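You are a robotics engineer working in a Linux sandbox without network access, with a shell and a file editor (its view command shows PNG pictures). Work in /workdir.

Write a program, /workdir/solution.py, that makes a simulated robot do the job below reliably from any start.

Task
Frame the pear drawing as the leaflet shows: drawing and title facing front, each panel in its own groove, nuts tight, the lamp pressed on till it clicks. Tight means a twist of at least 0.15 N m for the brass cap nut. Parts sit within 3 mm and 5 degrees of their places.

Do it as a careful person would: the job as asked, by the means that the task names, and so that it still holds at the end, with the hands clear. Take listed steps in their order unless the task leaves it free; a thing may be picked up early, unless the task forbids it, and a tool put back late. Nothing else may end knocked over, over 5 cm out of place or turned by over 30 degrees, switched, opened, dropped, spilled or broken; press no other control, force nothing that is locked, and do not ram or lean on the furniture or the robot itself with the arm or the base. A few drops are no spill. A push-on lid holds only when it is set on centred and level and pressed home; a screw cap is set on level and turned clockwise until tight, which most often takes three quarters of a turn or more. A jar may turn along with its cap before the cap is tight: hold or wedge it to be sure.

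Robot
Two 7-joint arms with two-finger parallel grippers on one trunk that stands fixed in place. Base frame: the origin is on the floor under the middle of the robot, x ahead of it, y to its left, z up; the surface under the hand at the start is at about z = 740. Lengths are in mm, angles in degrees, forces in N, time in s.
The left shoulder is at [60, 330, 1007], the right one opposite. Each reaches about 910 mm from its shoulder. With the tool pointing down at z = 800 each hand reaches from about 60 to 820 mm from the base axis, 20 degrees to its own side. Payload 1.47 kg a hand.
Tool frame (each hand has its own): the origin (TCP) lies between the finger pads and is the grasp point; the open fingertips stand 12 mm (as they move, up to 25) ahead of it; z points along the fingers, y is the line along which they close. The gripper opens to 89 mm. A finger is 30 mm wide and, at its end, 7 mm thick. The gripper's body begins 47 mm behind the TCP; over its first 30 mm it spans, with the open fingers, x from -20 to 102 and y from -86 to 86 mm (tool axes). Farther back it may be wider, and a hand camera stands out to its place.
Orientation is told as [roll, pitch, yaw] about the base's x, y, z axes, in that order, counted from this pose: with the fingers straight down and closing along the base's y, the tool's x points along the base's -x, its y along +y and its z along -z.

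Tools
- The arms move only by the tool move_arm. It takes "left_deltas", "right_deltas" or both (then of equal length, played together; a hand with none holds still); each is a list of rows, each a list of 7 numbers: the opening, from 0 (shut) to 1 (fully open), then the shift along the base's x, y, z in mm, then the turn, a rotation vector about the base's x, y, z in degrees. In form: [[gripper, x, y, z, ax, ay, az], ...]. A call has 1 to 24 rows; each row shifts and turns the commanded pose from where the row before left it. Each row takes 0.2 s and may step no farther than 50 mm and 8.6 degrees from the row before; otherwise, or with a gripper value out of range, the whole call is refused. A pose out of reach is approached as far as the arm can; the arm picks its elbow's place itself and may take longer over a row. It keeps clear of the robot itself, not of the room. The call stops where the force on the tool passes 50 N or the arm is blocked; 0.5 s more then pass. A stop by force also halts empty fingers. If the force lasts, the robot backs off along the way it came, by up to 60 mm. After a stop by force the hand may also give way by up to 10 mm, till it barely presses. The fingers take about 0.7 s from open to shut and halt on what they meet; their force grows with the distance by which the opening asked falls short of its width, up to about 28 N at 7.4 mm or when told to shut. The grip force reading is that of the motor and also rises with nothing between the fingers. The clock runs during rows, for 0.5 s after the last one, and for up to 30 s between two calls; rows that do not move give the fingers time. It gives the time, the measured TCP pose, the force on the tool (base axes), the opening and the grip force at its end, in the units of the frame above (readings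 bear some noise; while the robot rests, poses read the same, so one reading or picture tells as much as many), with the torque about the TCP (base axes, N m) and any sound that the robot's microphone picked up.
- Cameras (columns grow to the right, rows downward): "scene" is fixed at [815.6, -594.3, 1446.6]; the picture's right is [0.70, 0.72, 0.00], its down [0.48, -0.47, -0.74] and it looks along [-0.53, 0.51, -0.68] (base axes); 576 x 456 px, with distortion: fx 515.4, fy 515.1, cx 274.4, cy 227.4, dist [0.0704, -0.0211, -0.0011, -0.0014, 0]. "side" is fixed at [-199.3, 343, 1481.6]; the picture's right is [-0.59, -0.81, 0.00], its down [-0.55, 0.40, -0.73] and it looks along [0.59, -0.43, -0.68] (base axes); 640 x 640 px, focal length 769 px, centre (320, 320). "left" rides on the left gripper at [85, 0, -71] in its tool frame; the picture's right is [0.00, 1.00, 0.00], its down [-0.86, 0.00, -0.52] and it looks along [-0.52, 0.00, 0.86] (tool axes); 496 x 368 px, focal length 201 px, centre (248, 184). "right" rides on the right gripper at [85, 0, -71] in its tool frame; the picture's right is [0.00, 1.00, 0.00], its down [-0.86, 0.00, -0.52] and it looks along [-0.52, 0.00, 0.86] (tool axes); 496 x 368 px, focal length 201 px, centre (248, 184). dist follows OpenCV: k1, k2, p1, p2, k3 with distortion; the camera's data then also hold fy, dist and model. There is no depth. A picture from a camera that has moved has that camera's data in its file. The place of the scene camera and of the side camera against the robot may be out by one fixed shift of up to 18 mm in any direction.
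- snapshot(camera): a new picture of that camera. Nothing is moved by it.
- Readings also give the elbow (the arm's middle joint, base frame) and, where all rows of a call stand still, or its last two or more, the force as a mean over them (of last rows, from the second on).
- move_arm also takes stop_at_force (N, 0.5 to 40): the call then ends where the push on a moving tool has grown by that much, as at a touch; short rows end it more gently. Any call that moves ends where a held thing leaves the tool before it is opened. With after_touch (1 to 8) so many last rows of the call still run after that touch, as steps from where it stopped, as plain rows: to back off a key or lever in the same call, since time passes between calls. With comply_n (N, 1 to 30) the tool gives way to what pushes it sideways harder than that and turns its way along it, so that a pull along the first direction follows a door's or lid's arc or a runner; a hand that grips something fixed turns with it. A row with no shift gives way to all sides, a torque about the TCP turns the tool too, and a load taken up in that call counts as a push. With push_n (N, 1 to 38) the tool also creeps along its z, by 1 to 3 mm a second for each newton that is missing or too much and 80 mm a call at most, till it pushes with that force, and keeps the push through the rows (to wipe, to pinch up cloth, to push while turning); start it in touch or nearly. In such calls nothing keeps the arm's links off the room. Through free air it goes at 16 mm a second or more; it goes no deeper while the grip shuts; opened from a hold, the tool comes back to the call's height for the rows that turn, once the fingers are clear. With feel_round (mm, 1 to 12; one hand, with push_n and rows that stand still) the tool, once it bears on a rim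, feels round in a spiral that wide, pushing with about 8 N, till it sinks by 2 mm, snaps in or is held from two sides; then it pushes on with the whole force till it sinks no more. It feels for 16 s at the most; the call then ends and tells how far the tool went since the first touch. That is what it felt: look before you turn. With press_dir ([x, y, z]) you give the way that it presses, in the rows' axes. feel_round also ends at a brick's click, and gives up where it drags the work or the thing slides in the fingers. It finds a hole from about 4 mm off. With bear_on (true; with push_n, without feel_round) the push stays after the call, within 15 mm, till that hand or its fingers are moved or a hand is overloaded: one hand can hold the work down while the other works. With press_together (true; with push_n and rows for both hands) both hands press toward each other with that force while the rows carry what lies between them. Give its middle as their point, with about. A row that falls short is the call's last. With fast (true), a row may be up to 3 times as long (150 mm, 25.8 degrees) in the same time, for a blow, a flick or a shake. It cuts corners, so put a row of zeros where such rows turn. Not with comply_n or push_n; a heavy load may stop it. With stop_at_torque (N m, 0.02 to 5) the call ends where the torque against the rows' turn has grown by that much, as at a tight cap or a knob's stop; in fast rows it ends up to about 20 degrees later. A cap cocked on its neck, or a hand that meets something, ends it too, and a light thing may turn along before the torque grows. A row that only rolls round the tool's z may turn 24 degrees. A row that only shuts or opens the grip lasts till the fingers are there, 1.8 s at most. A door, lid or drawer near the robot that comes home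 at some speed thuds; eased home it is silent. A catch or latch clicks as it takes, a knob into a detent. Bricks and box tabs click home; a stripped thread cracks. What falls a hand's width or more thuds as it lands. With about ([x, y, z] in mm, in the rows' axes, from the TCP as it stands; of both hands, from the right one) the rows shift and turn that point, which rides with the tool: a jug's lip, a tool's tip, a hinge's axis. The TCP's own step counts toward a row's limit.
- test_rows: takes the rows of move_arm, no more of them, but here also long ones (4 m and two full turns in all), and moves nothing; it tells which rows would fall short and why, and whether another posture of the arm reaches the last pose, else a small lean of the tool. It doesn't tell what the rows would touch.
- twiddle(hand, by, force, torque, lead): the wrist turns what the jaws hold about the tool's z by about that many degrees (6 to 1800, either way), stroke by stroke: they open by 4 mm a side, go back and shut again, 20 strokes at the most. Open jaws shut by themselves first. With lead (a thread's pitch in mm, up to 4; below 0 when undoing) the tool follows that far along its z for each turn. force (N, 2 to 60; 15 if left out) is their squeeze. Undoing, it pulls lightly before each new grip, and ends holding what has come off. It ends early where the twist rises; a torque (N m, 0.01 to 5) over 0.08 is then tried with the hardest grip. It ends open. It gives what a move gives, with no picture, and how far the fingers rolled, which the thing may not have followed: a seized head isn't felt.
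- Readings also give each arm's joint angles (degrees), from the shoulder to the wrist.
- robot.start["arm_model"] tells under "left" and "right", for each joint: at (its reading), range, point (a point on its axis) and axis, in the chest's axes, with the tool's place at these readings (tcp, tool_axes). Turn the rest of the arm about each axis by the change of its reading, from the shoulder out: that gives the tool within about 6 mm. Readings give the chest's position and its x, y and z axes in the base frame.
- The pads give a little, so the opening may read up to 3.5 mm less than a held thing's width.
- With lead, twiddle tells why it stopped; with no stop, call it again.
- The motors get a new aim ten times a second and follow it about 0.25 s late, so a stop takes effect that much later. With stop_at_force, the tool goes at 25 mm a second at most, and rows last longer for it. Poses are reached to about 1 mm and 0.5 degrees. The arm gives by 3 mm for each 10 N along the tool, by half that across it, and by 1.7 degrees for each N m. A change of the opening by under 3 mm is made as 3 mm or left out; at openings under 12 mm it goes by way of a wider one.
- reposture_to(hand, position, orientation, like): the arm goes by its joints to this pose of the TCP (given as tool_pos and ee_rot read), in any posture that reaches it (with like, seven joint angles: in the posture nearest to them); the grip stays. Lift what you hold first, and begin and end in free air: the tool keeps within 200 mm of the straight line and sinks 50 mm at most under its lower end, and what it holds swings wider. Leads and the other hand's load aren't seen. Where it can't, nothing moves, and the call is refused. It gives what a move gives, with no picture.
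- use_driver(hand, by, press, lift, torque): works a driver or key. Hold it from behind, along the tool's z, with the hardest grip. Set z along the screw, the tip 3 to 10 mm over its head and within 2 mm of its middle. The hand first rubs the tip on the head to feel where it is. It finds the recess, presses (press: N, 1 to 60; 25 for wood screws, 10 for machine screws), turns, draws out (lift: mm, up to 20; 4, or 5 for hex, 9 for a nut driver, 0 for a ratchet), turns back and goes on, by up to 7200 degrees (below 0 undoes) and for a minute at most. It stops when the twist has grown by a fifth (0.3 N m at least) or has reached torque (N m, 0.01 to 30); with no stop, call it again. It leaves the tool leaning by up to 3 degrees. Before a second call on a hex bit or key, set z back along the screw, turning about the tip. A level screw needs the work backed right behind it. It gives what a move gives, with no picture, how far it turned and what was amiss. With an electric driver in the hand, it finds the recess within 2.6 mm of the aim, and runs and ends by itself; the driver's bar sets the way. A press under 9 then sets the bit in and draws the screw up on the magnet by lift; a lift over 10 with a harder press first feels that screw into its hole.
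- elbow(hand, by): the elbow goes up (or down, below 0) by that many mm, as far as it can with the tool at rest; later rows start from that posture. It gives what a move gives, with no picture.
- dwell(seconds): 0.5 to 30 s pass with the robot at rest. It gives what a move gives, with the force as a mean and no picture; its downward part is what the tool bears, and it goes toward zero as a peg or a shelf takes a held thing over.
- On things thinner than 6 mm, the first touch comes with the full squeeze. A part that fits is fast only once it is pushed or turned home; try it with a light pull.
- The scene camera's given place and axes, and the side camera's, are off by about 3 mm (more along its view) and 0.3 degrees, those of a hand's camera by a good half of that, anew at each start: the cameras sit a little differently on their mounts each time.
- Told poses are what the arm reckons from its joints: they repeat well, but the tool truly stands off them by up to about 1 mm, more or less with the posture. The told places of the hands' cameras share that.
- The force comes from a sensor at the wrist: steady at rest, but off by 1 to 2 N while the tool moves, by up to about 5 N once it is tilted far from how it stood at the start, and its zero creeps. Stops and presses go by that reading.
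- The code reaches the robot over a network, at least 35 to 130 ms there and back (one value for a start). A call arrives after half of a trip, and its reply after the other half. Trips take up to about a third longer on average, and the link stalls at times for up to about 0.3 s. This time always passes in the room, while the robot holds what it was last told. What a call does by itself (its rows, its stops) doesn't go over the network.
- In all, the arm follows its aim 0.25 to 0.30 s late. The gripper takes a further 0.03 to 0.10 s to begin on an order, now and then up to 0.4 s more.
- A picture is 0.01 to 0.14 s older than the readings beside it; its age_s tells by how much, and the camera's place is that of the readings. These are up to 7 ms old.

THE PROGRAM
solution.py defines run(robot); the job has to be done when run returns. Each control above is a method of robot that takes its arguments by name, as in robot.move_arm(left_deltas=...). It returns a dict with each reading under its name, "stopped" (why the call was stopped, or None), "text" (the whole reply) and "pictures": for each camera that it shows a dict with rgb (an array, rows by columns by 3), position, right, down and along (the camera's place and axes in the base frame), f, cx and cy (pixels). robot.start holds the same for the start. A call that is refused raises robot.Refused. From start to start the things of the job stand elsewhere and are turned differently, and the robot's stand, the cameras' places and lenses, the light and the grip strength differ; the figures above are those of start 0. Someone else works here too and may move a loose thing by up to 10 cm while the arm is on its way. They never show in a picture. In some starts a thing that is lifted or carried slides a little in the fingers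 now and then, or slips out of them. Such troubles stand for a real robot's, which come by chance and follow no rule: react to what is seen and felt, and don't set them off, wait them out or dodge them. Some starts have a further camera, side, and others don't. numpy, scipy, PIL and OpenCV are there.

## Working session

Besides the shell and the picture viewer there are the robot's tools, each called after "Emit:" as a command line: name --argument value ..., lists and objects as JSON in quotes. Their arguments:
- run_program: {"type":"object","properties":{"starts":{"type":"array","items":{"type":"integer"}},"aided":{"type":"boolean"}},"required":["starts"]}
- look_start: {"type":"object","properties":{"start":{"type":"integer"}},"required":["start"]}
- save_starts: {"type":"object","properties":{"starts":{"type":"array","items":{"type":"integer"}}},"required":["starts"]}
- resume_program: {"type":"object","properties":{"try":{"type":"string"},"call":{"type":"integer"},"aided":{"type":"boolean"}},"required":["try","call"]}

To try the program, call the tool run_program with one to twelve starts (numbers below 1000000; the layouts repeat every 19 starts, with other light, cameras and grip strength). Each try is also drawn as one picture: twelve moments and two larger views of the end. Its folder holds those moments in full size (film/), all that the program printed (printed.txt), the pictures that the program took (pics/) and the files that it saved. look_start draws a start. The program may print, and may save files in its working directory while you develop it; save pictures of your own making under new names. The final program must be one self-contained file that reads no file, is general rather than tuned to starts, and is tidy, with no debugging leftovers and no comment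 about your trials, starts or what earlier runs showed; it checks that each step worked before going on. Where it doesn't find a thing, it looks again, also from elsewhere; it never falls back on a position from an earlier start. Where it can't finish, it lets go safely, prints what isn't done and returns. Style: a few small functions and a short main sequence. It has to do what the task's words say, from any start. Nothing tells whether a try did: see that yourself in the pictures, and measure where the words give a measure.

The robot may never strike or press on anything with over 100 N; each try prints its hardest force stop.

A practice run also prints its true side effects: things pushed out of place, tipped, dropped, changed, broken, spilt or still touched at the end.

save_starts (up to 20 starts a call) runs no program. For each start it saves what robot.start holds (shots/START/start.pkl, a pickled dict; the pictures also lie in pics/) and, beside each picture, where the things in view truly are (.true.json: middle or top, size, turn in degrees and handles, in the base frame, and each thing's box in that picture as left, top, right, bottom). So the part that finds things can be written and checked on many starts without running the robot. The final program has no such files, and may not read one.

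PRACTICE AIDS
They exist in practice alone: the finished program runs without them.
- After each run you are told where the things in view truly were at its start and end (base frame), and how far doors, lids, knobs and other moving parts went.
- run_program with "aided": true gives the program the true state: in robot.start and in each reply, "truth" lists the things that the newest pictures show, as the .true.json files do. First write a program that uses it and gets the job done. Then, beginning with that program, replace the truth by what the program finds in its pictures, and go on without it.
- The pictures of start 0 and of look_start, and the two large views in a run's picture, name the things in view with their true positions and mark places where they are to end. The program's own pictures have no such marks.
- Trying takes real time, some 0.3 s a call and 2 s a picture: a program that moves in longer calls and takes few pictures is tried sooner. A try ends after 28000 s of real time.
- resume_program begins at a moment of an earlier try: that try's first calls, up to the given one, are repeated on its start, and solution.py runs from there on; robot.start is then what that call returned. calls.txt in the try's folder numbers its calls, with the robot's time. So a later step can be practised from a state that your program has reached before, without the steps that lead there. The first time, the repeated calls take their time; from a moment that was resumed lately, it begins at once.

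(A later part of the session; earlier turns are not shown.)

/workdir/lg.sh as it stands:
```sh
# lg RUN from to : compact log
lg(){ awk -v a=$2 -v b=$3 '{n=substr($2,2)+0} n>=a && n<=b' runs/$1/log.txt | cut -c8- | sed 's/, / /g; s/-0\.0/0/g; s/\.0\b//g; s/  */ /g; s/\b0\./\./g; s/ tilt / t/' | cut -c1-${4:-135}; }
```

```bash
cd /workdir && cp -r src tmp/src_031
. ./lg.sh; for s in 53 55 56; do echo == $s; grep -n "PLAN\|>>>" runs/031_start$s/log.txt | cut -d: -f2- | cut -c8-110 | head -24; done
```

```text
== 53
#25 PLAN short rail right c17 w40 lean 0/0 tip[0.0, -0.0, 5.0] to short rail [405.0, -45.0, 768.0] (2s,
#51 PLAN post right c27 w40 lean 31/60 tip[0.0, 0.0, 79.0] to post [405.0, -152.0, 754.0] (3s, real 251
#79 PLAN post left c56 w40 lean 3/0 tip[0.0, 2.0, 80.0] to rest [581.0, 199.0, 751.0] (60s, real 357)
#99 PLAN post left c38 w40 lean 30/60 tip[0.0, -7.0, 154.0] to post [405.0, 61.0, 754.0] (1s, real 401)
#139 PLAN backing board left c14 w3 lean 1/0 tip[0.0, 0.0, 114.0] to backing board [416.0, -45.0, 784.0
#176 PLAN pear drawing left c21 w3 lean 0/0 tip[0.0, 0.0, 135.0] to pear drawing [409.0, -45.0, 784.0] 
#266 PLAN window mount right c21 w3 lean 1/0 tip[0.0, 0.0, 135.0] to window mount [401.0, -45.0, 784.0]
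#278 >>> Trouble: the window mount slipped out of the fingers
#295 PLAN window mount right c21 w3 lean 1/0 tip[0.0, 0.0, 135.0] to window mount [401.0, -45.0, 784.0]
#301 >>> Trouble: the fingers missed the window mount
#320 PLAN window mount right c21 w3 lean 1/0 tip[0.0, 0.0, 135.0] to window mount [401.0, -45.0, 784.0]
#327 >>> Trouble: the fingers missed the window mount
#346 PLAN window mount right c21 w3 lean 1/0 tip[0.0, 0.0, 135.0] to window mount [401.0, -45.0, 784.0]
#353 >>> Trouble: the fingers missed the window mount
#372 PLAN window mount right c21 w3 lean 0/0 tip[0.0, 0.0, 135.0] to window mount [401.0, -45.0, 784.0]
#378 >>> Trouble: the fingers missed the window mount
#397 PLAN window mount right c21 w3 lean 1/0 tip[0.0, 0.0, 135.0] to window mount [401.0, -45.0, 784.0]
#404 >>> Trouble: the fingers missed the window mount
#423 PLAN window mount right c21 w3 lean 0/0 tip[0.0, 0.0, 135.0] to window mount [401.0, -45.0, 784.0]
#430 >>> Trouble: the fingers missed the window mount
#449 PLAN window mount right c21 w3 lean 2/0 tip[0.0, 0.0, 135.0] to window mount [401.0, -45.0, 784.0]
#455 >>> Trouble: the fingers missed the window mount
#474 PLAN window mount right c21 w3 lean 0/0 tip[0.0, 0.0, 135.0] to window mount [401.0, -45.0, 784.0]
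#480 >>> Trouble: the fingers missed the window mount
== 55
#25 PLAN short rail right c17 w40 lean 7/0 tip[0.0, -0.0, 5.0] to short rail [555.0, -95.0, 768.0] (3s,
#51 PLAN post right c16 w22 lean 30/30 tip[7.0, 0.0, 109.0] to post [555.0, 12.0, 754.0] (5s, real 240)
#79 PLAN post right c25 w40 lean 15/75 tip[0.0, 2.0, 96.0] to post [555.0, -201.0, 754.0] (1s, real 295
#105 PLAN backing board left c16 w3 lean 15/15 tip[0.0, -13.0, 115.0] to backing board [566.0, -95.0, 7
#135 PLAN pear drawing right c24 w3 lean 15/15 tip[0.0, 7.0, 137.0] to pear drawing [559.0, -95.0, 784.
#167 PLAN window mount right c24 w3 lean 15/15 tip[0.0, 7.0, 137.0] to window mount [551.0, -95.0, 784.
#200 PLAN clear pane left c24 w3 lean 15/15 tip[0.0, -7.0, 137.0] to clear pane [544.0, -95.0, 784.0] (
#242 PLAN long rail left c16 w40 lean 0/0 tip[0.0, -0.0, 5.0] to long rail [555.0, -95.0, 933.0] (0s, r
#269 PLAN nut right c7 w24 lean 0/0 tip[0.0, 0.0, 3.0] to nut [555.0, -201.0, 949.0] (6s, real 795)
#373 >>> Trouble: the nut doesn't go into its seat
#410 PLAN nut left c5 w24 lean 0/0 tip[0.0, 0.0, 3.0] to nut [555.0, 11.0, 949.0] (3s, real 1116)
#416 >>> Trouble: the fingers missed the nut
#438 PLAN nut right c6 w24 lean 0/0 tip[0.0, 0.0, 3.0] to nut [555.0, 11.0, 949.0] (3s, real 1174)
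#448 >>> Trouble: the nut slipped out of the fingers
#467 PLAN nut right c7 w24 lean 0/0 tip[0.0, 0.0, 3.0] to nut [555.0, -201.0, 949.0] (2s, real 1240)
#567 >>> Trouble: the nut doesn't go into its seat
#606 PLAN nut left c5 w24 lean 0/0 tip[0.0, 0.0, 3.0] to nut [555.0, 11.0, 949.0] (1s, real 1508)
#634 >>> Trouble: no hand can take the nut
#650 >>> Trouble: no hand can take the nut
#668 >>> Trouble: no hand can take the nut
#686 >>> Trouble: no hand can take the nut
#704 >>> Trouble: no hand can take the nut
#723 >>> Trouble: no hand can take the nut
#725 >>> Not done: nut, lamp arm, lamp, title
== 56
#30 PLAN short rail right c21 w40 lean 0/0 tip[0.0, -19.0, 5.0] to short rail [654.0, 4.0, 768.0] (1s, 
#61 PLAN post left c15 w40 lean 30/30 tip[0.0, -2.0, 113.0] to post [654.0, -102.0, 754.0] (3s, real 26
#89 PLAN post right c25 w22 lean 45/45 tip[-4.0, 0.0, 154.0] to post [655.0, 110.0, 754.0] (2s, real 31
#119 PLAN backing board left c19 w3 lean 30/30 tip[0.0, -3.0, 119.0] to backing board [666.0, 4.0, 784.
#153 PLAN pear drawing left c30 w3 lean 30/30 tip[0.0, -18.0, 141.0] to pear drawing [658.0, 4.0, 784.0
#187 PLAN window mount left c30 w3 lean 30/30 tip[0.0, -18.0, 141.0] to window mount [651.0, 4.0, 784.0
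#234 >>> Trouble: the window mount doesn't go home
#255 PLAN window mount left c30 w3 lean 30/30 tip[0.0, -18.0, 141.0] to window mount [651.0, 4.0, 784.0
#261 >>> Trouble: the fingers missed the window mount
#279 PLAN window mount left c30 w3 lean 30/30 tip[0.0, -18.0, 141.0] to window mount [651.0, 4.0, 784.0
#285 >>> Trouble: the fingers missed the window mount
#303 PLAN window mount left c30 w3 lean 30/30 tip[0.0, -18.0, 141.0] to window mount [651.0, 4.0, 784.0
#309 >>> Trouble: the fingers missed the window mount
#330 PLAN window mount left c30 w3 lean 30/30 tip[0.0, -18.0, 141.0] to window mount [651.0, 4.0, 784.0
#336 >>> Trouble: the fingers missed the window mount
#355 PLAN window mount left c30 w3 lean 30/30 tip[0.0, -18.0, 141.0] to window mount [651.0, 4.0, 784.0
#361 >>> Trouble: the fingers missed the window mount
#382 PLAN window mount left c30 w3 lean 30/30 tip[0.0, -18.0, 141.0] to window mount [651.0, 4.0, 784.0
#388 >>> Trouble: the fingers missed the window mount
#406 PLAN window mount left c30 w3 lean 30/30 tip[0.0, -18.0, 141.0] to window mount [651.0, 4.0, 784.0
#412 >>> Trouble: the fingers missed the window mount
#432 PLAN window mount left c30 w3 lean 30/30 tip[0.0, -18.0, 141.0] to window mount [651.0, 4.0, 784.0
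#438 >>> Trouble: the fingers missed the window mount
#459 PLAN window mount left c30 w3 lean 30/30 tip[0.0, -18.0, 141.0] to window mount [651.0, 4.0, 784.0
```

```bash
cd /workdir && wc -l src/*.py
```

```text
  221 src/a_geom.py
   91 src/b_kit.py
  317 src/c_vision.py
   98 src/d_arm.py
  211 src/e_hand.py
  192 src/f_scene.py
  187 src/g_plan.py
  273 src/h_work.py
 1590 total
```

```bash
cd /workdir && cat src/h_work.py
```

```text
# ---------------------------------------------------------------- measuring a part at its seat

GRIP_PLAY = np.array((3, 0.7, 3, 0.25, 3, 0.25))  # how far a part may be off in the fingers (tool axes)


def foot_doubt(hand, views):
    """How unsure such pictures leave the place of the held part's foot."""
    part, stiffness = hand.load, np.diag(GRIP_PLAY ** -2)
    for view in views:
        points, _, normals = view.edges(part.shape, part.pose, hand.scene.others(part))
        rows = twist_rows(points, view.pull(points, normals), hand.pose)
        stiffness = stiffness + 30 * rows.T @ rows / (len(rows) + 20)
    foot = apply(part.pose, np.array([-Y, Y]) * part.shape.size[1] / 2)
    moves = twist_rows(foot.repeat(3, 0), np.tile(np.diag([1, 1, 0.5]), (2, 1)), hand.pose)
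    return np.sqrt(np.trace(moves @ np.linalg.solve(stiffness, moves.T)) / 2)


def watch(hand, path):
    """Brings the other hand's camera to where it best sees the held part, clear of this hand's path; gives its picture."""
    own, target = hand.snap(), hand.load.pose[:3, 3] + (0.15 * hand.load.shape.size[2] - 15) * Z
    eyes = [apply(pose(target, turn * Z) @ pose(turn=up * Y), -far * X)
            for turn in range(0, 360, 20) for up, far in ((20, 220), (35, 200), (35, 270), (55, 230))]
    costs = []
    for eye in eyes:
        view = copy.copy(own)
        view.told, view.robot_boxes = aimed(eye, target - eye, -Z), hand.body()
        costs.append(600 * foot_doubt(hand, [own, view]))
    return look([hand.other], target, eyes, costs, hand.swept(path))


def measure(plan, views, sigma, frame, guesses):
    """Finds the part, and what it goes into, from some guesses of which the first is likeliest; gives its pose and its seat's."""
    part, shape, scene = plan.part, plan.part.shape, plan.hand.scene
    bases = [thing for thing in scene.fixed() if thing.name in ("plinth", plan.seat.on) and thing is not part]
    blockers = scene.others(part)

    def merit(T):
        moved = norm(apply(T, shape.corners) - apply(guesses[0], shape.corners)).mean()
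        return support(shape, T, views, blockers) - 0.08 * ramp(moved, 1, 5)

    fits = [fit([(shape, T, np.where(sigma > 1, sigma, 0.01), frame)], views, blockers, (5, 3, 2), 0.5)[0] for T in guesses]
    jobs = [(shape, max([guesses[0], *fits], key=merit), np.minimum(sigma, 1.5), frame)]
    jobs += [(base.shape, base.pose, (0.4, 0.4, 0.4, 0.1, 0.1, 3 if base.shape is LAMP_ARM else 0.1), base.pose) for base in bases]
    T, *found = fit(jobs, views, scene.others(part, *bases), (3, 2, 1.5, 1.5), 0.8)
    hits = edge_hits(PLINTH, found[0], views, grown(np.vstack([scene.others(part, scene.plinth), T @ shape.boxes]), -0.3))
    if plan.seat in SEATS and len(hits) > 150 and hits.mean() < 0.2:
        raise Trouble("the plinth is no longer where it was")
    goals = [F @ inv(base.pose) @ plan.goal for F, base in zip(found, bases) if base.name == plan.seat.on] or [plan.goal]
    return T, pose(np.mean(goals, 0)[:3, 3], goals[0][:3, :3])


def measure_held(plan, cameras):
    """Finds how the part lies in the fingers now; gives the pose of its seat.

    It can only have slid along the pads, or be wedged aslant between them, which holds them apart.
    A nut or the title hardly shows between the fingers, and is taken to lie as it was gripped."""
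    hand, shape, views = plan.hand, plan.part.shape, [camera.snap() for camera in cameras]
    shift, turn = gap(pose(), hand.hold @ plan.tool)
    slips = [pose()] + [pose(by * way) for by in (-10, -5, 5, 10) for way in (X, Z)]
    slips += [pose(turn=by * Y) for by in (-16, -10, -6, -3, 3, 6, 10, 16)]
    slips, sigma = [pose(shift * (X + Z), turn * Y) @ slip for slip in slips] + [pose()], GRIP_PLAY
    if shape in (NUT, TITLE):
        slips, sigma = [pose()], GRIP_PLAY / 1000
    elif hand.width > plan.width + 0.5 and plan.width > 20:
        slips += [slips[0] @ pose(turn=by * plan.tool[shape.size.argmax(), :3]) for by in (-10, -5, 5, 10)]
        sigma = np.maximum(sigma, (0, 0, 0, 2, 0, 2))
    plan.part.pose, goal = measure(plan, views, sigma, hand.pose, hand.pose @ slips @ inv(plan.tool))
    hand.hold = inv(hand.pose) @ plan.part.pose
    return goal


def measure_free(plan, cameras):
    """Finds the part after the fingers have let it go; gives the pose of its seat."""
    views, guesses = [camera.snap() for camera in cameras], [raised(plan.goal, height) for height in (0, 3, 6, 10, 15, 20)]
    sigma = np.array((1, 1, 2, 1, 1, 1))
    if plan.seat is REST:
        guesses, sigma = guesses[:1], np.array((2, 2, 1e-3, 1e-3, 1e-3, 2))
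    plan.part.pose, goal = measure(plan, views, sigma, pose(plan.goal[:3, 3]), guesses)
    return goal


def standing(part, goal):
    """How high the part stands over its seat, and how far it is astray otherwise."""
    ends = part.shape.middle + np.diag(part.shape.size)[part.shape.size.argmax()] * [[-0.5], [0.5]]
    off = apply(part.pose, ends) - apply(goal, ends)
    return off[:, 2].mean(), norm(off - off[:, 2].mean() * Z).max()


# ---------------------------------------------------------------- picking, seating, pressing, tightening

def sight(hand, part, least):
    """The part's exact pose, if it still lies where it did; at least this share of its edges must show."""
    views, blockers = [hand.snap()], hand.scene.others(part)
    T = fit_one(part.shape, part.pose, [1.2, 1.2, 0.5] + [0.01 if part.shape is NUT else 0.7] * 3, views, blockers)
    if part.name not in PANELS and (support(part.shape, T, views, blockers) < least or shifted(part.shape, T, views, blockers)):
        raise Trouble(f"the {part.name} is no longer where it was")
    return part.pose if part.shape is TITLE else T  # so thin a plate is known better than one picture tells


def pick(plan):
    """Takes the part up from where it lies."""
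    hand, part = plan.hand, plan.part
    grasp = part.pose @ plan.tool
    hand.grip(plan.width + PLAY)
    hand.travel(grasp @ pose(-APPROACH * Z), plan.postures[0], [grasp, raised(grasp, lift_for(part))])
    part.pose = sight(hand, part, 0.3)
    grasp = part.pose @ plan.tool
    hand.move([grasp @ pose(-25 * Z)], step=15)
    if hand.move([grasp], step=5, stop_at_force=8)["stopped"]:
        raise Trouble(f"the fingers met something on their way to the {part.name}")
    hand.grip(0)
    if not max(1, plan.width - 4.5) < hand.width < plan.width + 2:
        raise Trouble(f"the fingers missed the {part.name}")
    sight(hand, part, 0)
    hand.load, hand.hold, hand.span = part, inv(plan.tool), plan.width
    lifted = raised(hand.pose, lift_for(part))
    if hand.move([raised(hand.pose, 30)], step=5, stop_at_force=20)["stopped"]:
        raise Trouble(f"the {part.name} doesn't come free")
    hand.move([lifted])


def lifted_clear(part, level):
    """The part's pose, raised till none of it is below the level."""
    return raised(part.pose, max(0, level - apply(part.pose, part.shape.corners)[:, 2].min()))


def line_up(plan, cameras):
    """Holds the part square and close over its rim, where large errors are put right higher up; gives the pose of its seat."""
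    hand, part, seat = plan.hand, plan.part, plan.seat
    for _ in range(6):
        goal = measure_held(plan, cameras)
        over, high = raised(goal, seat.depth + 6), raised(goal, seat.depth + seat.hover)
        shift, turn = gap(part.pose, over)
        if norm(shift) < 3.5 and norm(turn) < 0.7:
            break
        far = norm(shift[:2]) > 3 or norm(turn) > 2
        cramped = hand.room([high, over] @ inv(hand.hold)).min() < 0
        if far and (cramped or seat in SEATS and norm(gap(pose(), hand.hold @ plan.tool)[1]) > 25):
            raise Trouble(f"the {part.name} has slid too far in the fingers")
        level = apply(high, part.shape.corners)[:, 2].min()
        hand.carry([lifted_clear(part, level), high] if far else [over], step=5, stop_at_force=8)
    return goal


def dip(plan, aim, height):
    """Shifts the held part over the aim and lowers it slowly to that height, or till it meets something."""
    hand, foot = plan.hand, plan.part.pose[:3, 3]
    heights = np.linspace(plan.seat.depth + 3, height, 12)
    hand.move([pose(aim + h * Z - foot) @ hand.pose for h in heights], step=4, stop_at_force=plan.seat.push)


def insert(plan, cameras):
    """Brings the held part down into its seat; where it meets a rim, it is lifted, lined up anew and tried a little aside."""
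    hand, part, seat = plan.hand, plan.part, plan.seat
    entry = max(seat.depth - 10, seat.gap - 3)
    if part.name in PANELS:
        hand.carry([raised(plan.goal, seat.depth + seat.hover)], step=5, stop_at_force=8)
    for attempt in range(14):
        aside = pose(turn=137.5 * attempt * Z)[:3, 0] * 0.6 * np.sqrt(max(0, attempt - 1))
        dip(plan, line_up(plan, cameras)[:3, 3] + aside, entry)
        goal = measure_held(plan, cameras)
        for search in ({}, {"feel_round": 4}) if seat.felt else ():
            if standing(part, goal)[0] > seat.depth / 2:
                hand.push_down(**search)
        height, astray = standing(part, goal)
        if seat is REST or height < (max(entry, seat.gap) + seat.depth) / 2 and (seat.felt or astray < 3.5):
            if entry > seat.gap - 3:
                hand.move([pose(aside / 2) @ raised(goal, seat.gap - 3) @ inv(hand.hold)], step=4, stop_at_force=10)
            return goal
        hand.carry([lifted_clear(part, goal[2, 3] + seat.depth + 6)], step=10)
    raise Trouble(f"the {part.name} doesn't go into its seat")


def press(hands, plan, goal, height):
    """Presses the part home from that height with shut fingertips, no harder than it needs."""
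    part, top = plan.part, apply(goal, plan.seat.top)
    tools = np.array([pose(top, turn * Z) @ pose(turn=(0, 180 + lean, 0)) @ pose((15 * np.sign(lean), 0, -fingertip(0)))
                      for turn in range(0, 360, 30) for lean in (0, -15, 15, -30, 30, -45, 45)])
    options = []
    for hand in hands:
        q, free = hand.postures(np.stack([raised(tools, height + 15), raised(tools, 8)], 1), hand_boxes(0), hand.obstacles(part))
        cost = norm(q - hand.q) + 10 * angle(tools[:, :3, 2], -Z) + 5 * (ROOM - free)
        options += [(cost[k], hand, tools[k], q[k]) for k in np.flatnonzero(free > 5)]
    if not options:
        raise Trouble(f"no hand can press the {part.name}")
    _, hand, tool, q = min(options, key=lambda option: option[0])
    hand.grip(0)
    hand.travel(raised(tool, height + 15), q, [tool])
    for force in (6, 14, 22, 30, 38):
        touched = hand.move([raised(tool, -6 - force / 2)], step=2, stop_at_force=force)["stopped"]
        height = hand.pose[2, 3] - tool[2, 3]
        home = hand.scene.clicked if part.shape is LAMP else touched and height < 1.5
        hand.move([raised(tool, max(0, height) + (40 if home or force == 38 else 8))])
        if home:
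            return
    raise Trouble(f"the {part.name} doesn't go home")


def tighten(hand):
    """Screws the nut in the fingers down till it is tight."""
    hand.other.park()
    hand.load, rolled = None, 0
    for _ in range(5):
        reply = hand.call("twiddle", hand=hand.side, by=1800, torque=0.25, lead=1)
        rolled += reply["fingers rolled"]
        if reply["stopped"]:
            break
    return "torque" in str(reply["stopped"]) and rolled > 1400


def place(hands, plan):
    """Brings the held part to its seat or rest, lets go, and sees to it that it is home."""
    hand, part, seat = plan.hand, plan.part, plan.seat
    over, down = [raised(plan.goal, height) @ inv(hand.hold) for height in (seat.depth + seat.hover, seat.gap)]
    away = down @ pose(-APPROACH * Z)
    hand.travel(pose(14 * (part.name in PANELS) * (hand.arm.outward * Y + Z)) @ over, plan.postures[-1], [down, away])
    hand.other.backdrop = watch(hand, [over, (over + down) / 2, down, away])
    cameras, hand.scene.clicked = hands if hand.other.backdrop else [hand], False
    goal = insert(plan, cameras)
    height = standing(part, goal)[0]
    tight = part.shape is NUT and seat in SEATS and tighten(hand)
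    hand.load = None
    hand.grip(plan.width + PLAY)
    hand.move([hand.pose @ pose(-APPROACH * Z)], step=12)
    if seat not in SEATS:
        measure_free(plan, cameras)
        return
    if part.shape is NUT:
        if not tight:
            raise Trouble("the nut doesn't get tight")
    elif seat.felt:
        if max(standing(part, measure_free(plan, cameras))) > 5:
            raise Trouble(f"the {part.name} isn't in its slot")
    elif seat.gap or height > 1.5 or max(standing(part, measure_free(plan, cameras))) > 1.8:
        press(hands, plan, goal, max(height, standing(part, goal)[0]))
    part.pose, part.seat = plan.goal, seat


def clear_out(hands):
    """Takes the hands out from among the things; what they hold is put down."""
    for hand in hands:
        if not hand.load and not hand.opening and hand.width > 1:
            hand.grip(hand.width + PLAY)
        if hand.scene.known:
            hand.back_off()
        if hand.load:
            plan = rest_plan(hands, hand.load, hand)
            if not plan:
                raise Trouble(f"there is no place to put the {hand.load.name} down")
            place(hands, plan)


def run(robot):
    scene = Scene()
    hands = [Hand(robot, side, scene) for side in ("left", "right")]
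    hands[0].other, hands[1].other = hands[1], hands[0]
    for tries_left in range(11, -1, -1):
        try:
            clear_out(hands)
            if tries_left > 1 and scene.empty():
                survey(hands)
            while tries_left > 1 and scene.empty():
                plan = next_plan(hands, scene.empty()[0].name)
                pick(plan)
                place(hands, plan)
            for hand in hands:
                hand.park()
            break
        except (Trouble, robot.Refused) as trouble:
            print(f"Trouble: {trouble}")
    print("Not done: " + ", ".join(seat.name for seat in scene.empty()) if scene.empty() else "The drawing is framed.")
```

```bash
cd /workdir && cat src/b_kit.py src/e_hand.py
```

```text
# ---------------------------------------------------------------- the kit's shapes

WALNUT, BRASS, PAPER, BLUE, BROWN, GREEN = range(6)

# The plinth's frame (middle of its underside, x toward the back) is the frame of the whole board.
DOWELS = [turned(5, y, [(4, 22), (4, 31)]) for y in (-60, 60)]
PLINTH = Shape([box(90, 270, (0, 22))], rim(span(5, 28), span(106, 14), 22) + rim(span(5, 28), span(-106, 14), 22)
               + rim(span(-31, 4), 61, 22), DOWELS, [WALNUT, BRASS, BRASS])
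MAT = Shape([box((-185, 115), 800, (-6, 0))], spacing=6)
TABLE = box((-500, 700), 1800, (-100, -6))
WALLS = np.array([box(3000, (-800, -685), (0, 1500)), box((585, 700), 3000, (0, 1500)), box((100, 700), (700, 1200), (0, 250))])
RACK_SLOTS = (70, 25, -20, -65)
HOLDERS = Shape([box((-76, 81), span(285, 140), (0, 30)), box(span(-140, 20), span(290, 80), (0, 12)),
                 box(span(65, 49), span(-245, 116), (0, 19)), box(span(75, 28), span(-355, 28), (0, 30))])
LEAFLET = Shape([pose((-96, 0, 4), (0, 30, 0)) @ box((0, 2), 420, (0, 296)), box(194, 420, (0, 3))],
                colours=PAPER, spacing=8)

SHORT_RAIL = Shape([box(40, 189, (0, 16))], loop(circle(0, 60, 16, 4.3, 8)) + loop(circle(0, -60, 16, 4.3, 8)))
LONG_RAIL = Shape([box(40, 248, (0, 16)), box(18, 18, (16, 42))],
                  loop(circle(0, 106, 16, 3.2, 8)) + loop(circle(0, -106, 16, 3.2, 8)), colours=[WALNUT, BRASS])
# A post stands on its tenon, with its grooves toward +y.
GROOVES = (11.25, 3.75, -3.75, -11.25)
POST = Shape([box(40, 22, (14, 179)), box(27.4, 13.4, (0, 14))], rounds=[turned(0, 0, [(2.5, 179), (2.5, 206)])],
             colours=[WALNUT, WALNUT, BRASS])
PANEL, PANE = [Shape([box(3, 200, (0, 148))], clear=clear) for clear in (False, True)]
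DOME = [(11.8, 12), (8, 17), (3, 19.8)]
NUT = Shape([], rounds=[turned(0, 0, [(10, 0), (11.8, 11)] + DOME), turned(0, 0, DOME)], colours=BRASS, spacing=1.5)
LAMP_ARM = Shape([box((-45, 6), 12, (37, 49)), box(8, 8, (0, 37)), box(span(-39, 6), 6, (49, 57))], colours=BRASS, spacing=1.5)
LAMP = Shape([box(22, 110, (0, 16))], colours=BRASS, spacing=2)
TITLE = Shape([box(3, 60, (0, 26))], colours=BRASS, spacing=1.5)

PANELS = ("backing board", "pear drawing", "window mount", "clear pane")
PARTS = [("short rail", SHORT_RAIL), ("post", POST), ("post", POST), ("long rail", LONG_RAIL), ("nut", NUT), ("nut", NUT),
         ("lamp arm", LAMP_ARM), ("lamp", LAMP), ("title", TITLE)] + list(zip(PANELS, (PANEL, PANEL, PANEL, PANE)))
HOMES = {"lamp arm": pose((75, -355, 3)), "title": pose((-140, 290, 4))}


@dataclass(eq=False)
class Seat:
    """Where a part goes, in the plinth's frame."""
    name: str
    at: tuple
    depth: float  # how far the part goes in from where it would first meet a rim
    on: str  # what it goes into
    turns: tuple = (0,)  # the turns about z at which it fits
    gap: float = 0  # how far above the seat the fingers let go
    top: tuple = (0, 0, 0)  # where it is pressed, in its own frame
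    hover: float = 25  # how far over the rim it is brought
    push: float = 10  # how hard it may meet a rim without turning in the fingers (N)
    felt: bool = False  # whether its slot is so narrow that the hand has to feel round for it

    def poses(self, plinth):
        return [plinth @ pose(self.at, turn * Z) for turn in self.turns]


# In the leaflet's order.
SEATS = [Seat("short rail", (5, 0, 22), 10, "plinth", (0, 180), top=(0, 0, 16)),
         *[Seat("post", (5, y, 8), 16, "plinth", (turn,), top=(0, 0, 206)) for y, turn in ((-106.4, 0), (106.4, 180))],
         *[Seat(name, (5 + x, 0, 38), 149, "post", gap=20, top=(0, 0, 148), hover=36, push=5) for name, x in zip(PANELS, GROOVES)],
         Seat("long rail", (5, 0, 187), 27, "post", (0, 180), top=(0, 0, 42)),
         *[Seat("nut", (5, y, 203), 11, "post", tuple(range(0, 360, 30)), gap=6, push=4) for y in (-106, 106)],
         Seat("lamp arm", (5, 0, 203), 26, "long rail", top=(0, 0, 49)),
         Seat("lamp", (-34, 0, 252), 8, "lamp arm", (0, 180), gap=5, top=(0, 0, 16)),
         Seat("title", (-31, 0, 15), 7, "plinth", push=4, felt=True)]


# ---------------------------------------------------------------- the hand's shape (tool frame)

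FULL_OPENING = 88.7
CAMERA = aimed((85, 0, -71), (-0.515, 0, 0.857), (-0.857, 0, -0.515))
CAMERA_BOXES = np.array([box((68, 110), 36, (-112, -62)), box((36, 72), 18, (-140, -96))])


def fingertip(width):
    """How far the fingertips stand ahead of the TCP."""
    return np.sqrt(55 ** 2 - (width / 2 - 9) ** 2) - 30


def gripper_boxes(width):
    w, tip = width / 2, fingertip(width)
    finger = [box(30, (w, w + 7), (tip - 38, tip)), box(18, (w + 7, w + 12), (tip - 38, tip - 7)),
              box(34, (w + 2, w + 23), (tip - 54, tip - 36)), box(30, (w + 5, w + 34), (tip - 68, tip - 52)),
              box(24, (w + 10, w / 2 + 64), (-92, tip - 66))]
    body = [box(54, 104, (-90, -47)), box(76, 104, (-150, -90)), box((-58, -30), 34, (-130, -88))]
    return np.concatenate([finger, np.diag([1, -1, 1, 1]) @ finger, body])


def hand_boxes(width):
    return np.concatenate([gripper_boxes(width), CAMERA_BOXES])


# ---------------------------------------------------------------- hands

ROOM = 25  # the distance that a travelling hand likes to keep
STEADY = 0.35  # a smaller turn only adds to the error


class Hand:
    """One arm with its gripper and camera, and what it holds."""

    def __init__(self, robot, side, scene):
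        self.robot, self.side, self.scene = robot, side, scene
        self.arm, self.other = Arm(robot.start, side), None
        self.mount, self.opening, self.backdrop = pose(), FULL_OPENING, None
        self.load = self.hold = self.span = None  # the thing in the fingers, its pose in the tool's frame, its width
        self.read(robot.start)

    def read(self, reply):
        self.pose, self.width = tool_pose(reply, self.side), reply[self.side + "_grip_width"]
        self.q, self.force = np.array(reply[self.side + "_joint angles"]), np.array(reply[self.side + "_contact_force"])
        if self.load:
            self.load.pose = self.pose @ self.hold

    def call(self, control, **arguments):
        reply = getattr(self.robot, control)(**arguments)
        self.read(reply)
        self.backdrop = None
        self.scene.clicked |= "snap" in str(reply.get("heard"))
        if self.load and self.width < 1:
            name, self.load.pose, self.load = self.load.name, None, None
            raise Trouble(f"the {name} slipped out of the fingers")
        return reply

    def move(self, poses, step=30, **options):
        """Goes through the poses on straight lines; only a touch that was asked for may stop it."""
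        rows = []
        for A, B in zip([self.pose] + list(poses), poses):
            shift, turn = gap(A, B)
            turn *= norm(turn) > (STEADY if len(poses) == 1 else 0.01)
            n = int(max(norm(shift) / step, norm(turn) / 8.5)) + 1
            rows += [[self.opening / FULL_OPENING] + np.r_[shift / n, turn / n].round(3).tolist()] * n
        for k in range(0, len(rows), 24):
            reply = self.call("move_arm", **{self.side + "_deltas": rows[k:k + 24]}, **options)
            if reply["stopped"] and "row's line" in reply["stopped"]:
                break
            if reply["stopped"] or any("out of reach" in key for key in reply):
                raise Trouble(f"the {self.side} hand didn't get through: {reply['stopped'] or 'out of reach'}")
        return reply

    def carry(self, poses, **options):
        """As move, with poses of the thing in the fingers."""
        if norm(gap(self.load.pose, poses[-1])[1]) < STEADY:
            poses = [pose(T[:3, 3], self.load.pose[:3, :3]) for T in poses]
        return self.move(poses @ inv(self.hold), **options)

    def grip(self, opening):
        self.opening = float(np.clip(opening, 0, FULL_OPENING))
        self.call("move_arm", **{self.side + "_deltas": [[self.opening / FULL_OPENING] + [0] * 6]})

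    def push_down(self, **options):
        """Presses straight down with a steady, light force."""
        self.call("move_arm", **{self.side + "_deltas": [[0] * 7] * 8}, push_n=8, press_dir=[0, 0, -1], **options)

    def snap(self):
        picture = self.robot.snapshot(camera=self.side)["pictures"][self.side]
        return View(picture, self, np.vstack([grown(self.pose @ gripper_boxes(self.width), 1.5), self.other.body()]))

    def carried(self):
        """The boxes that move with the tool, in its frame."""
        return np.vstack([hand_boxes(self.width)] + ([self.hold @ self.load.shape.boxes] if self.load else []))

    def body(self):
        return np.vstack([self.pose @ hand_boxes(self.width), self.arm.boxes(self.q[None])[0], [self.arm.column]])

    def room(self, poses):
        """How free the bare hand is at each of these poses."""
        return separation(np.array(poses)[:, None] @ hand_boxes(self.width), np.vstack([self.obstacles(), self.other.body()]))

    def swept(self, path):
        """The room that hand and arm take on a path from here."""
        q = self.arm.track(np.array([path]), self.q)[0][0]
        return np.vstack([*np.array(path)[:, None] @ self.carried(), *self.arm.boxes(q)])

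    def obstacles(self, *but):
        return np.vstack([self.scene.boxes(self.load, *but), [self.arm.column, self.other.arm.keep_out, MAST]])

    def clearance(self, q, carried, obstacles, joints=True):
        """For each posture, how free it is of the obstacles (mm) and of the joints' ends (4 for a degree)."""
        flat = q.reshape(-1, 7)
        sets = np.concatenate([self.arm.tools(flat)[:, None] @ carried, self.arm.boxes(flat)[:, 1:]], 1)
        slack = 4 * self.arm.slack(flat) if joints else ROOM
        return np.minimum(separation(sets, obstacles, ROOM), slack).reshape(q.shape[:-1])

    def postures(self, paths, carried, obstacles):
        """For each path (n x m poses): the best posture to begin it in, and the least clearance on the way."""
        best, starts = np.full(len(paths), -99.0), np.zeros((len(paths), 7))
        for swing in (0, 40, -40):
            k = np.flatnonzero(best < 3)
            if len(k):
                q, miss = self.arm.track(paths[k], self.arm.postures(paths[k, 0], swing)[0])
                free = np.where(miss < 1, self.clearance(q, carried, obstacles).min(1), -99)
                better = free > best[k]
                best[k[better]], starts[k[better]] = free[better], q[better, 0]
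        return starts, best

    def route(self, goal, q_goal, obstacles):
        """Postures to pass on straight joint lines to the goal, or None."""
        ends, carried = np.array([self.pose, goal]), self.carried()
        q_ends = np.array([self.arm.solve(ends[:1], self.q)[0][0], q_goal])
        free_ends = self.clearance(q_ends, carried, obstacles)
        inward = unit((self.arm.shoulder - ends[:, :3, 3]) * (1, 1, 0))
        top = ends[:, 2, 3].max()
        lifts = [(0, 0), (50, 50)] + [top + up - ends[:, 2, 3] for up in (0, 50, 100, 160, 230, 300)]
        vias = [pose(lift[k] * Z + back * inward[k]) @ ends[k] for lift in lifts for back in (0, 110) for k in (0, 1)]
        vias = self.arm.solve(np.array(vias), np.tile(q_ends, (len(vias) // 2, 1)), 8)[0].reshape(-1, 2, 7)
        at = np.r_[np.linspace(0, 1, 10), np.linspace(1, 2, 24), np.linspace(2, 3, 10)]
        blend, random = np.maximum(0, 1 - np.abs(at[:, None] - range(4))), np.random.default_rng(0)
        for tries_left in range(14, -1, -1):
            routes = np.array([[q_ends[0], *pair, q_ends[1]] for pair in vias])
            q = blend @ routes
            free, tips = self.clearance(q, carried, obstacles), self.arm.tools(q.reshape(-1, 7))[:, :3, 3]
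            ramp = (free_ends + 0.25 * norm(tips[:, None] - ends[:, :3, 3])).min(1).reshape(free.shape)
            lack = np.maximum(0, np.minimum(ROOM, ramp) - free)
            k = np.argmin(norm(np.diff(routes, axis=1)).sum(1) + 10 * lack.max(1) + lack.sum(1))
            if lack[k].max() < 6 or not tries_left and free[k].min() > min(6, *free_ends) - 2:
                return routes[k]
            vias = vias[k] + random.normal(size=(24, 2, 7)) * np.linspace(0, 16, 24)[:, None, None]
        return None

    def travel(self, goal, q_goal, then=()):
        """Goes to the goal clear of everything, in a posture like q_goal, from which it can go on through then."""
        onward = self.arm.track(np.array([[goal, *then]]), q_goal)[0][0]
        if not self.other.load and self.clearance(onward, self.carried(), self.other.body(), False).min() < ROOM:
            self.other.park()
        if not self.go(goal, onward, then) and (self.other.load or not self.other.park() or not self.go(goal, onward, then)):
            raise NoWay(f"the {self.side} hand finds no way")

    def go(self, goal, onward, then=()):
        """Follows a route to the goal, if there is one: by rows where they keep the arm clear, else by its joints."""
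        obstacles = np.vstack([self.obstacles(), grown(self.other.body(), 10)])
        route = self.route(goal, onward[0], obstacles)
        if route is None:
            return False
        path = self.rows(route)
        q, miss = self.arm.track(np.array([[*path, *then]]), route[0])
        wanted = min(15, self.clearance(np.r_[route, onward], NO_BOXES, obstacles).min()) - 3
        if miss[0] > 2 or self.clearance(q[0], NO_BOXES, obstacles).min() < wanted:
            if not all(np.abs(q - self.q).max() < 3 or self.reposture(q) for q in route[1:]):
                return False
            path = [goal]
        self.move(path)
        return True

    def reposture(self, q, halvings=3):
        """Goes to a posture by the joints, half the way first where the robot won't go at once; tells whether it got there."""
        T = self.arm.tools(q[None])[0]
        turn = Rotation.from_matrix(T[:3, :3] @ np.diag([-1.0, 1, -1])).as_euler("xyz", degrees=True)
        try:
            self.call("reposture_to", hand=self.side, position=T[:3, 3].tolist(), orientation=turn.tolist(), like=q.tolist())
            return True
        except self.robot.Refused:
            return halvings > 0 and all(self.reposture(via, halvings - 1) for via in ((self.q + q) / 2, q))

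    def rows(self, route):
        """The tool's poses along a route, a row apart."""
        fine = np.vstack([np.linspace(a, b, 60) for a, b in zip(route, route[1:])])
        tools = self.arm.tools(fine)
        shift, turn = gap(tools[:-1], tools[1:])
        clock = np.r_[0, np.cumsum(np.max([norm(shift) / 28, norm(turn) / 8, np.abs(np.diff(fine, axis=0)).max(1) / 9], 0))]
        ticks = np.linspace(0, clock[-1], int(clock[-1]) + 2)[1:]
        return self.arm.tools(np.transpose([np.interp(ticks, clock, joint) for joint in fine.T]))

    def back_off(self):
        """Takes the hand, and what it holds, out from among the things, by the first way that is free for it."""
        for _ in range(7):
            back = -self.pose[:3, 2]
            ways = [Z, back, unit(back * (1, 1, 0))] if self.load else [back, Z, unit(back * (1, 1, 0))]
            paths = [[pose(by * way) @ self.pose for by in range(0, 31, 5)] for way in ways]
            free = [path for path in paths if self.room(path).min() > min(3, *self.room(path[:1])) - 1]
            clear = separation(self.pose @ self.carried()[None], self.obstacles())[0] > 12
            if clear or not free or self.move(free[0][-1:], step=5, stop_at_force=15)["stopped"]:
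                return

    def park(self):
        """Goes out of the other hand's way; tells whether it moved."""
        outward = self.arm.outward
        rests = np.array([aimed(self.arm.shoulder + (x, y * outward, 150), -Z, -outward * X) for x, y in ((250, 110), (130, 220))])
        q, free = self.postures(rests[:, None], self.carried(), np.vstack([self.obstacles(), self.other.body()]))
        k = free.argmax()
        return norm(gap(self.pose, rests[k])[0]) > 20 and self.go(rests[k], q[k:k + 1])


def look(hands, target, eyes, costs, avoid=NO_BOXES):
    """A picture of the target from one of the eyes, each of which has its cost; None where no hand gets there."""
    cameras = [aimed(eye, target - eye, (np.cos(a), np.sin(a), 0.01)) @ pose(turn=(-8, 0, 0))
               for eye in eyes for a in np.radians(np.arange(0, 360, 30))]
    tools, costs = cameras @ inv(CAMERA), np.repeat(costs, 12)
    tools, costs = tools[tools[:, 2, 2] < 0.1], costs[tools[:, 2, 2] < 0.1]
    options = []
    for hand in hands:
        q, free = hand.postures(tools[:, None], hand.carried(), np.vstack([hand.obstacles(), grown(avoid, 15)]))
        cost = costs + norm(q - hand.q) + 2 * np.abs(q[:, 2]) + 8 * (ROOM - free)
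        options += [(cost[k], hand, tools[k], q[k]) for k in np.flatnonzero(free > 12)]
    for _, hand, goal, q in sorted(options, key=lambda option: option[0])[:3]:
        try:
            hand.travel(goal, q)
            return hand.snap()
        except NoWay:
            continue
    return None
```

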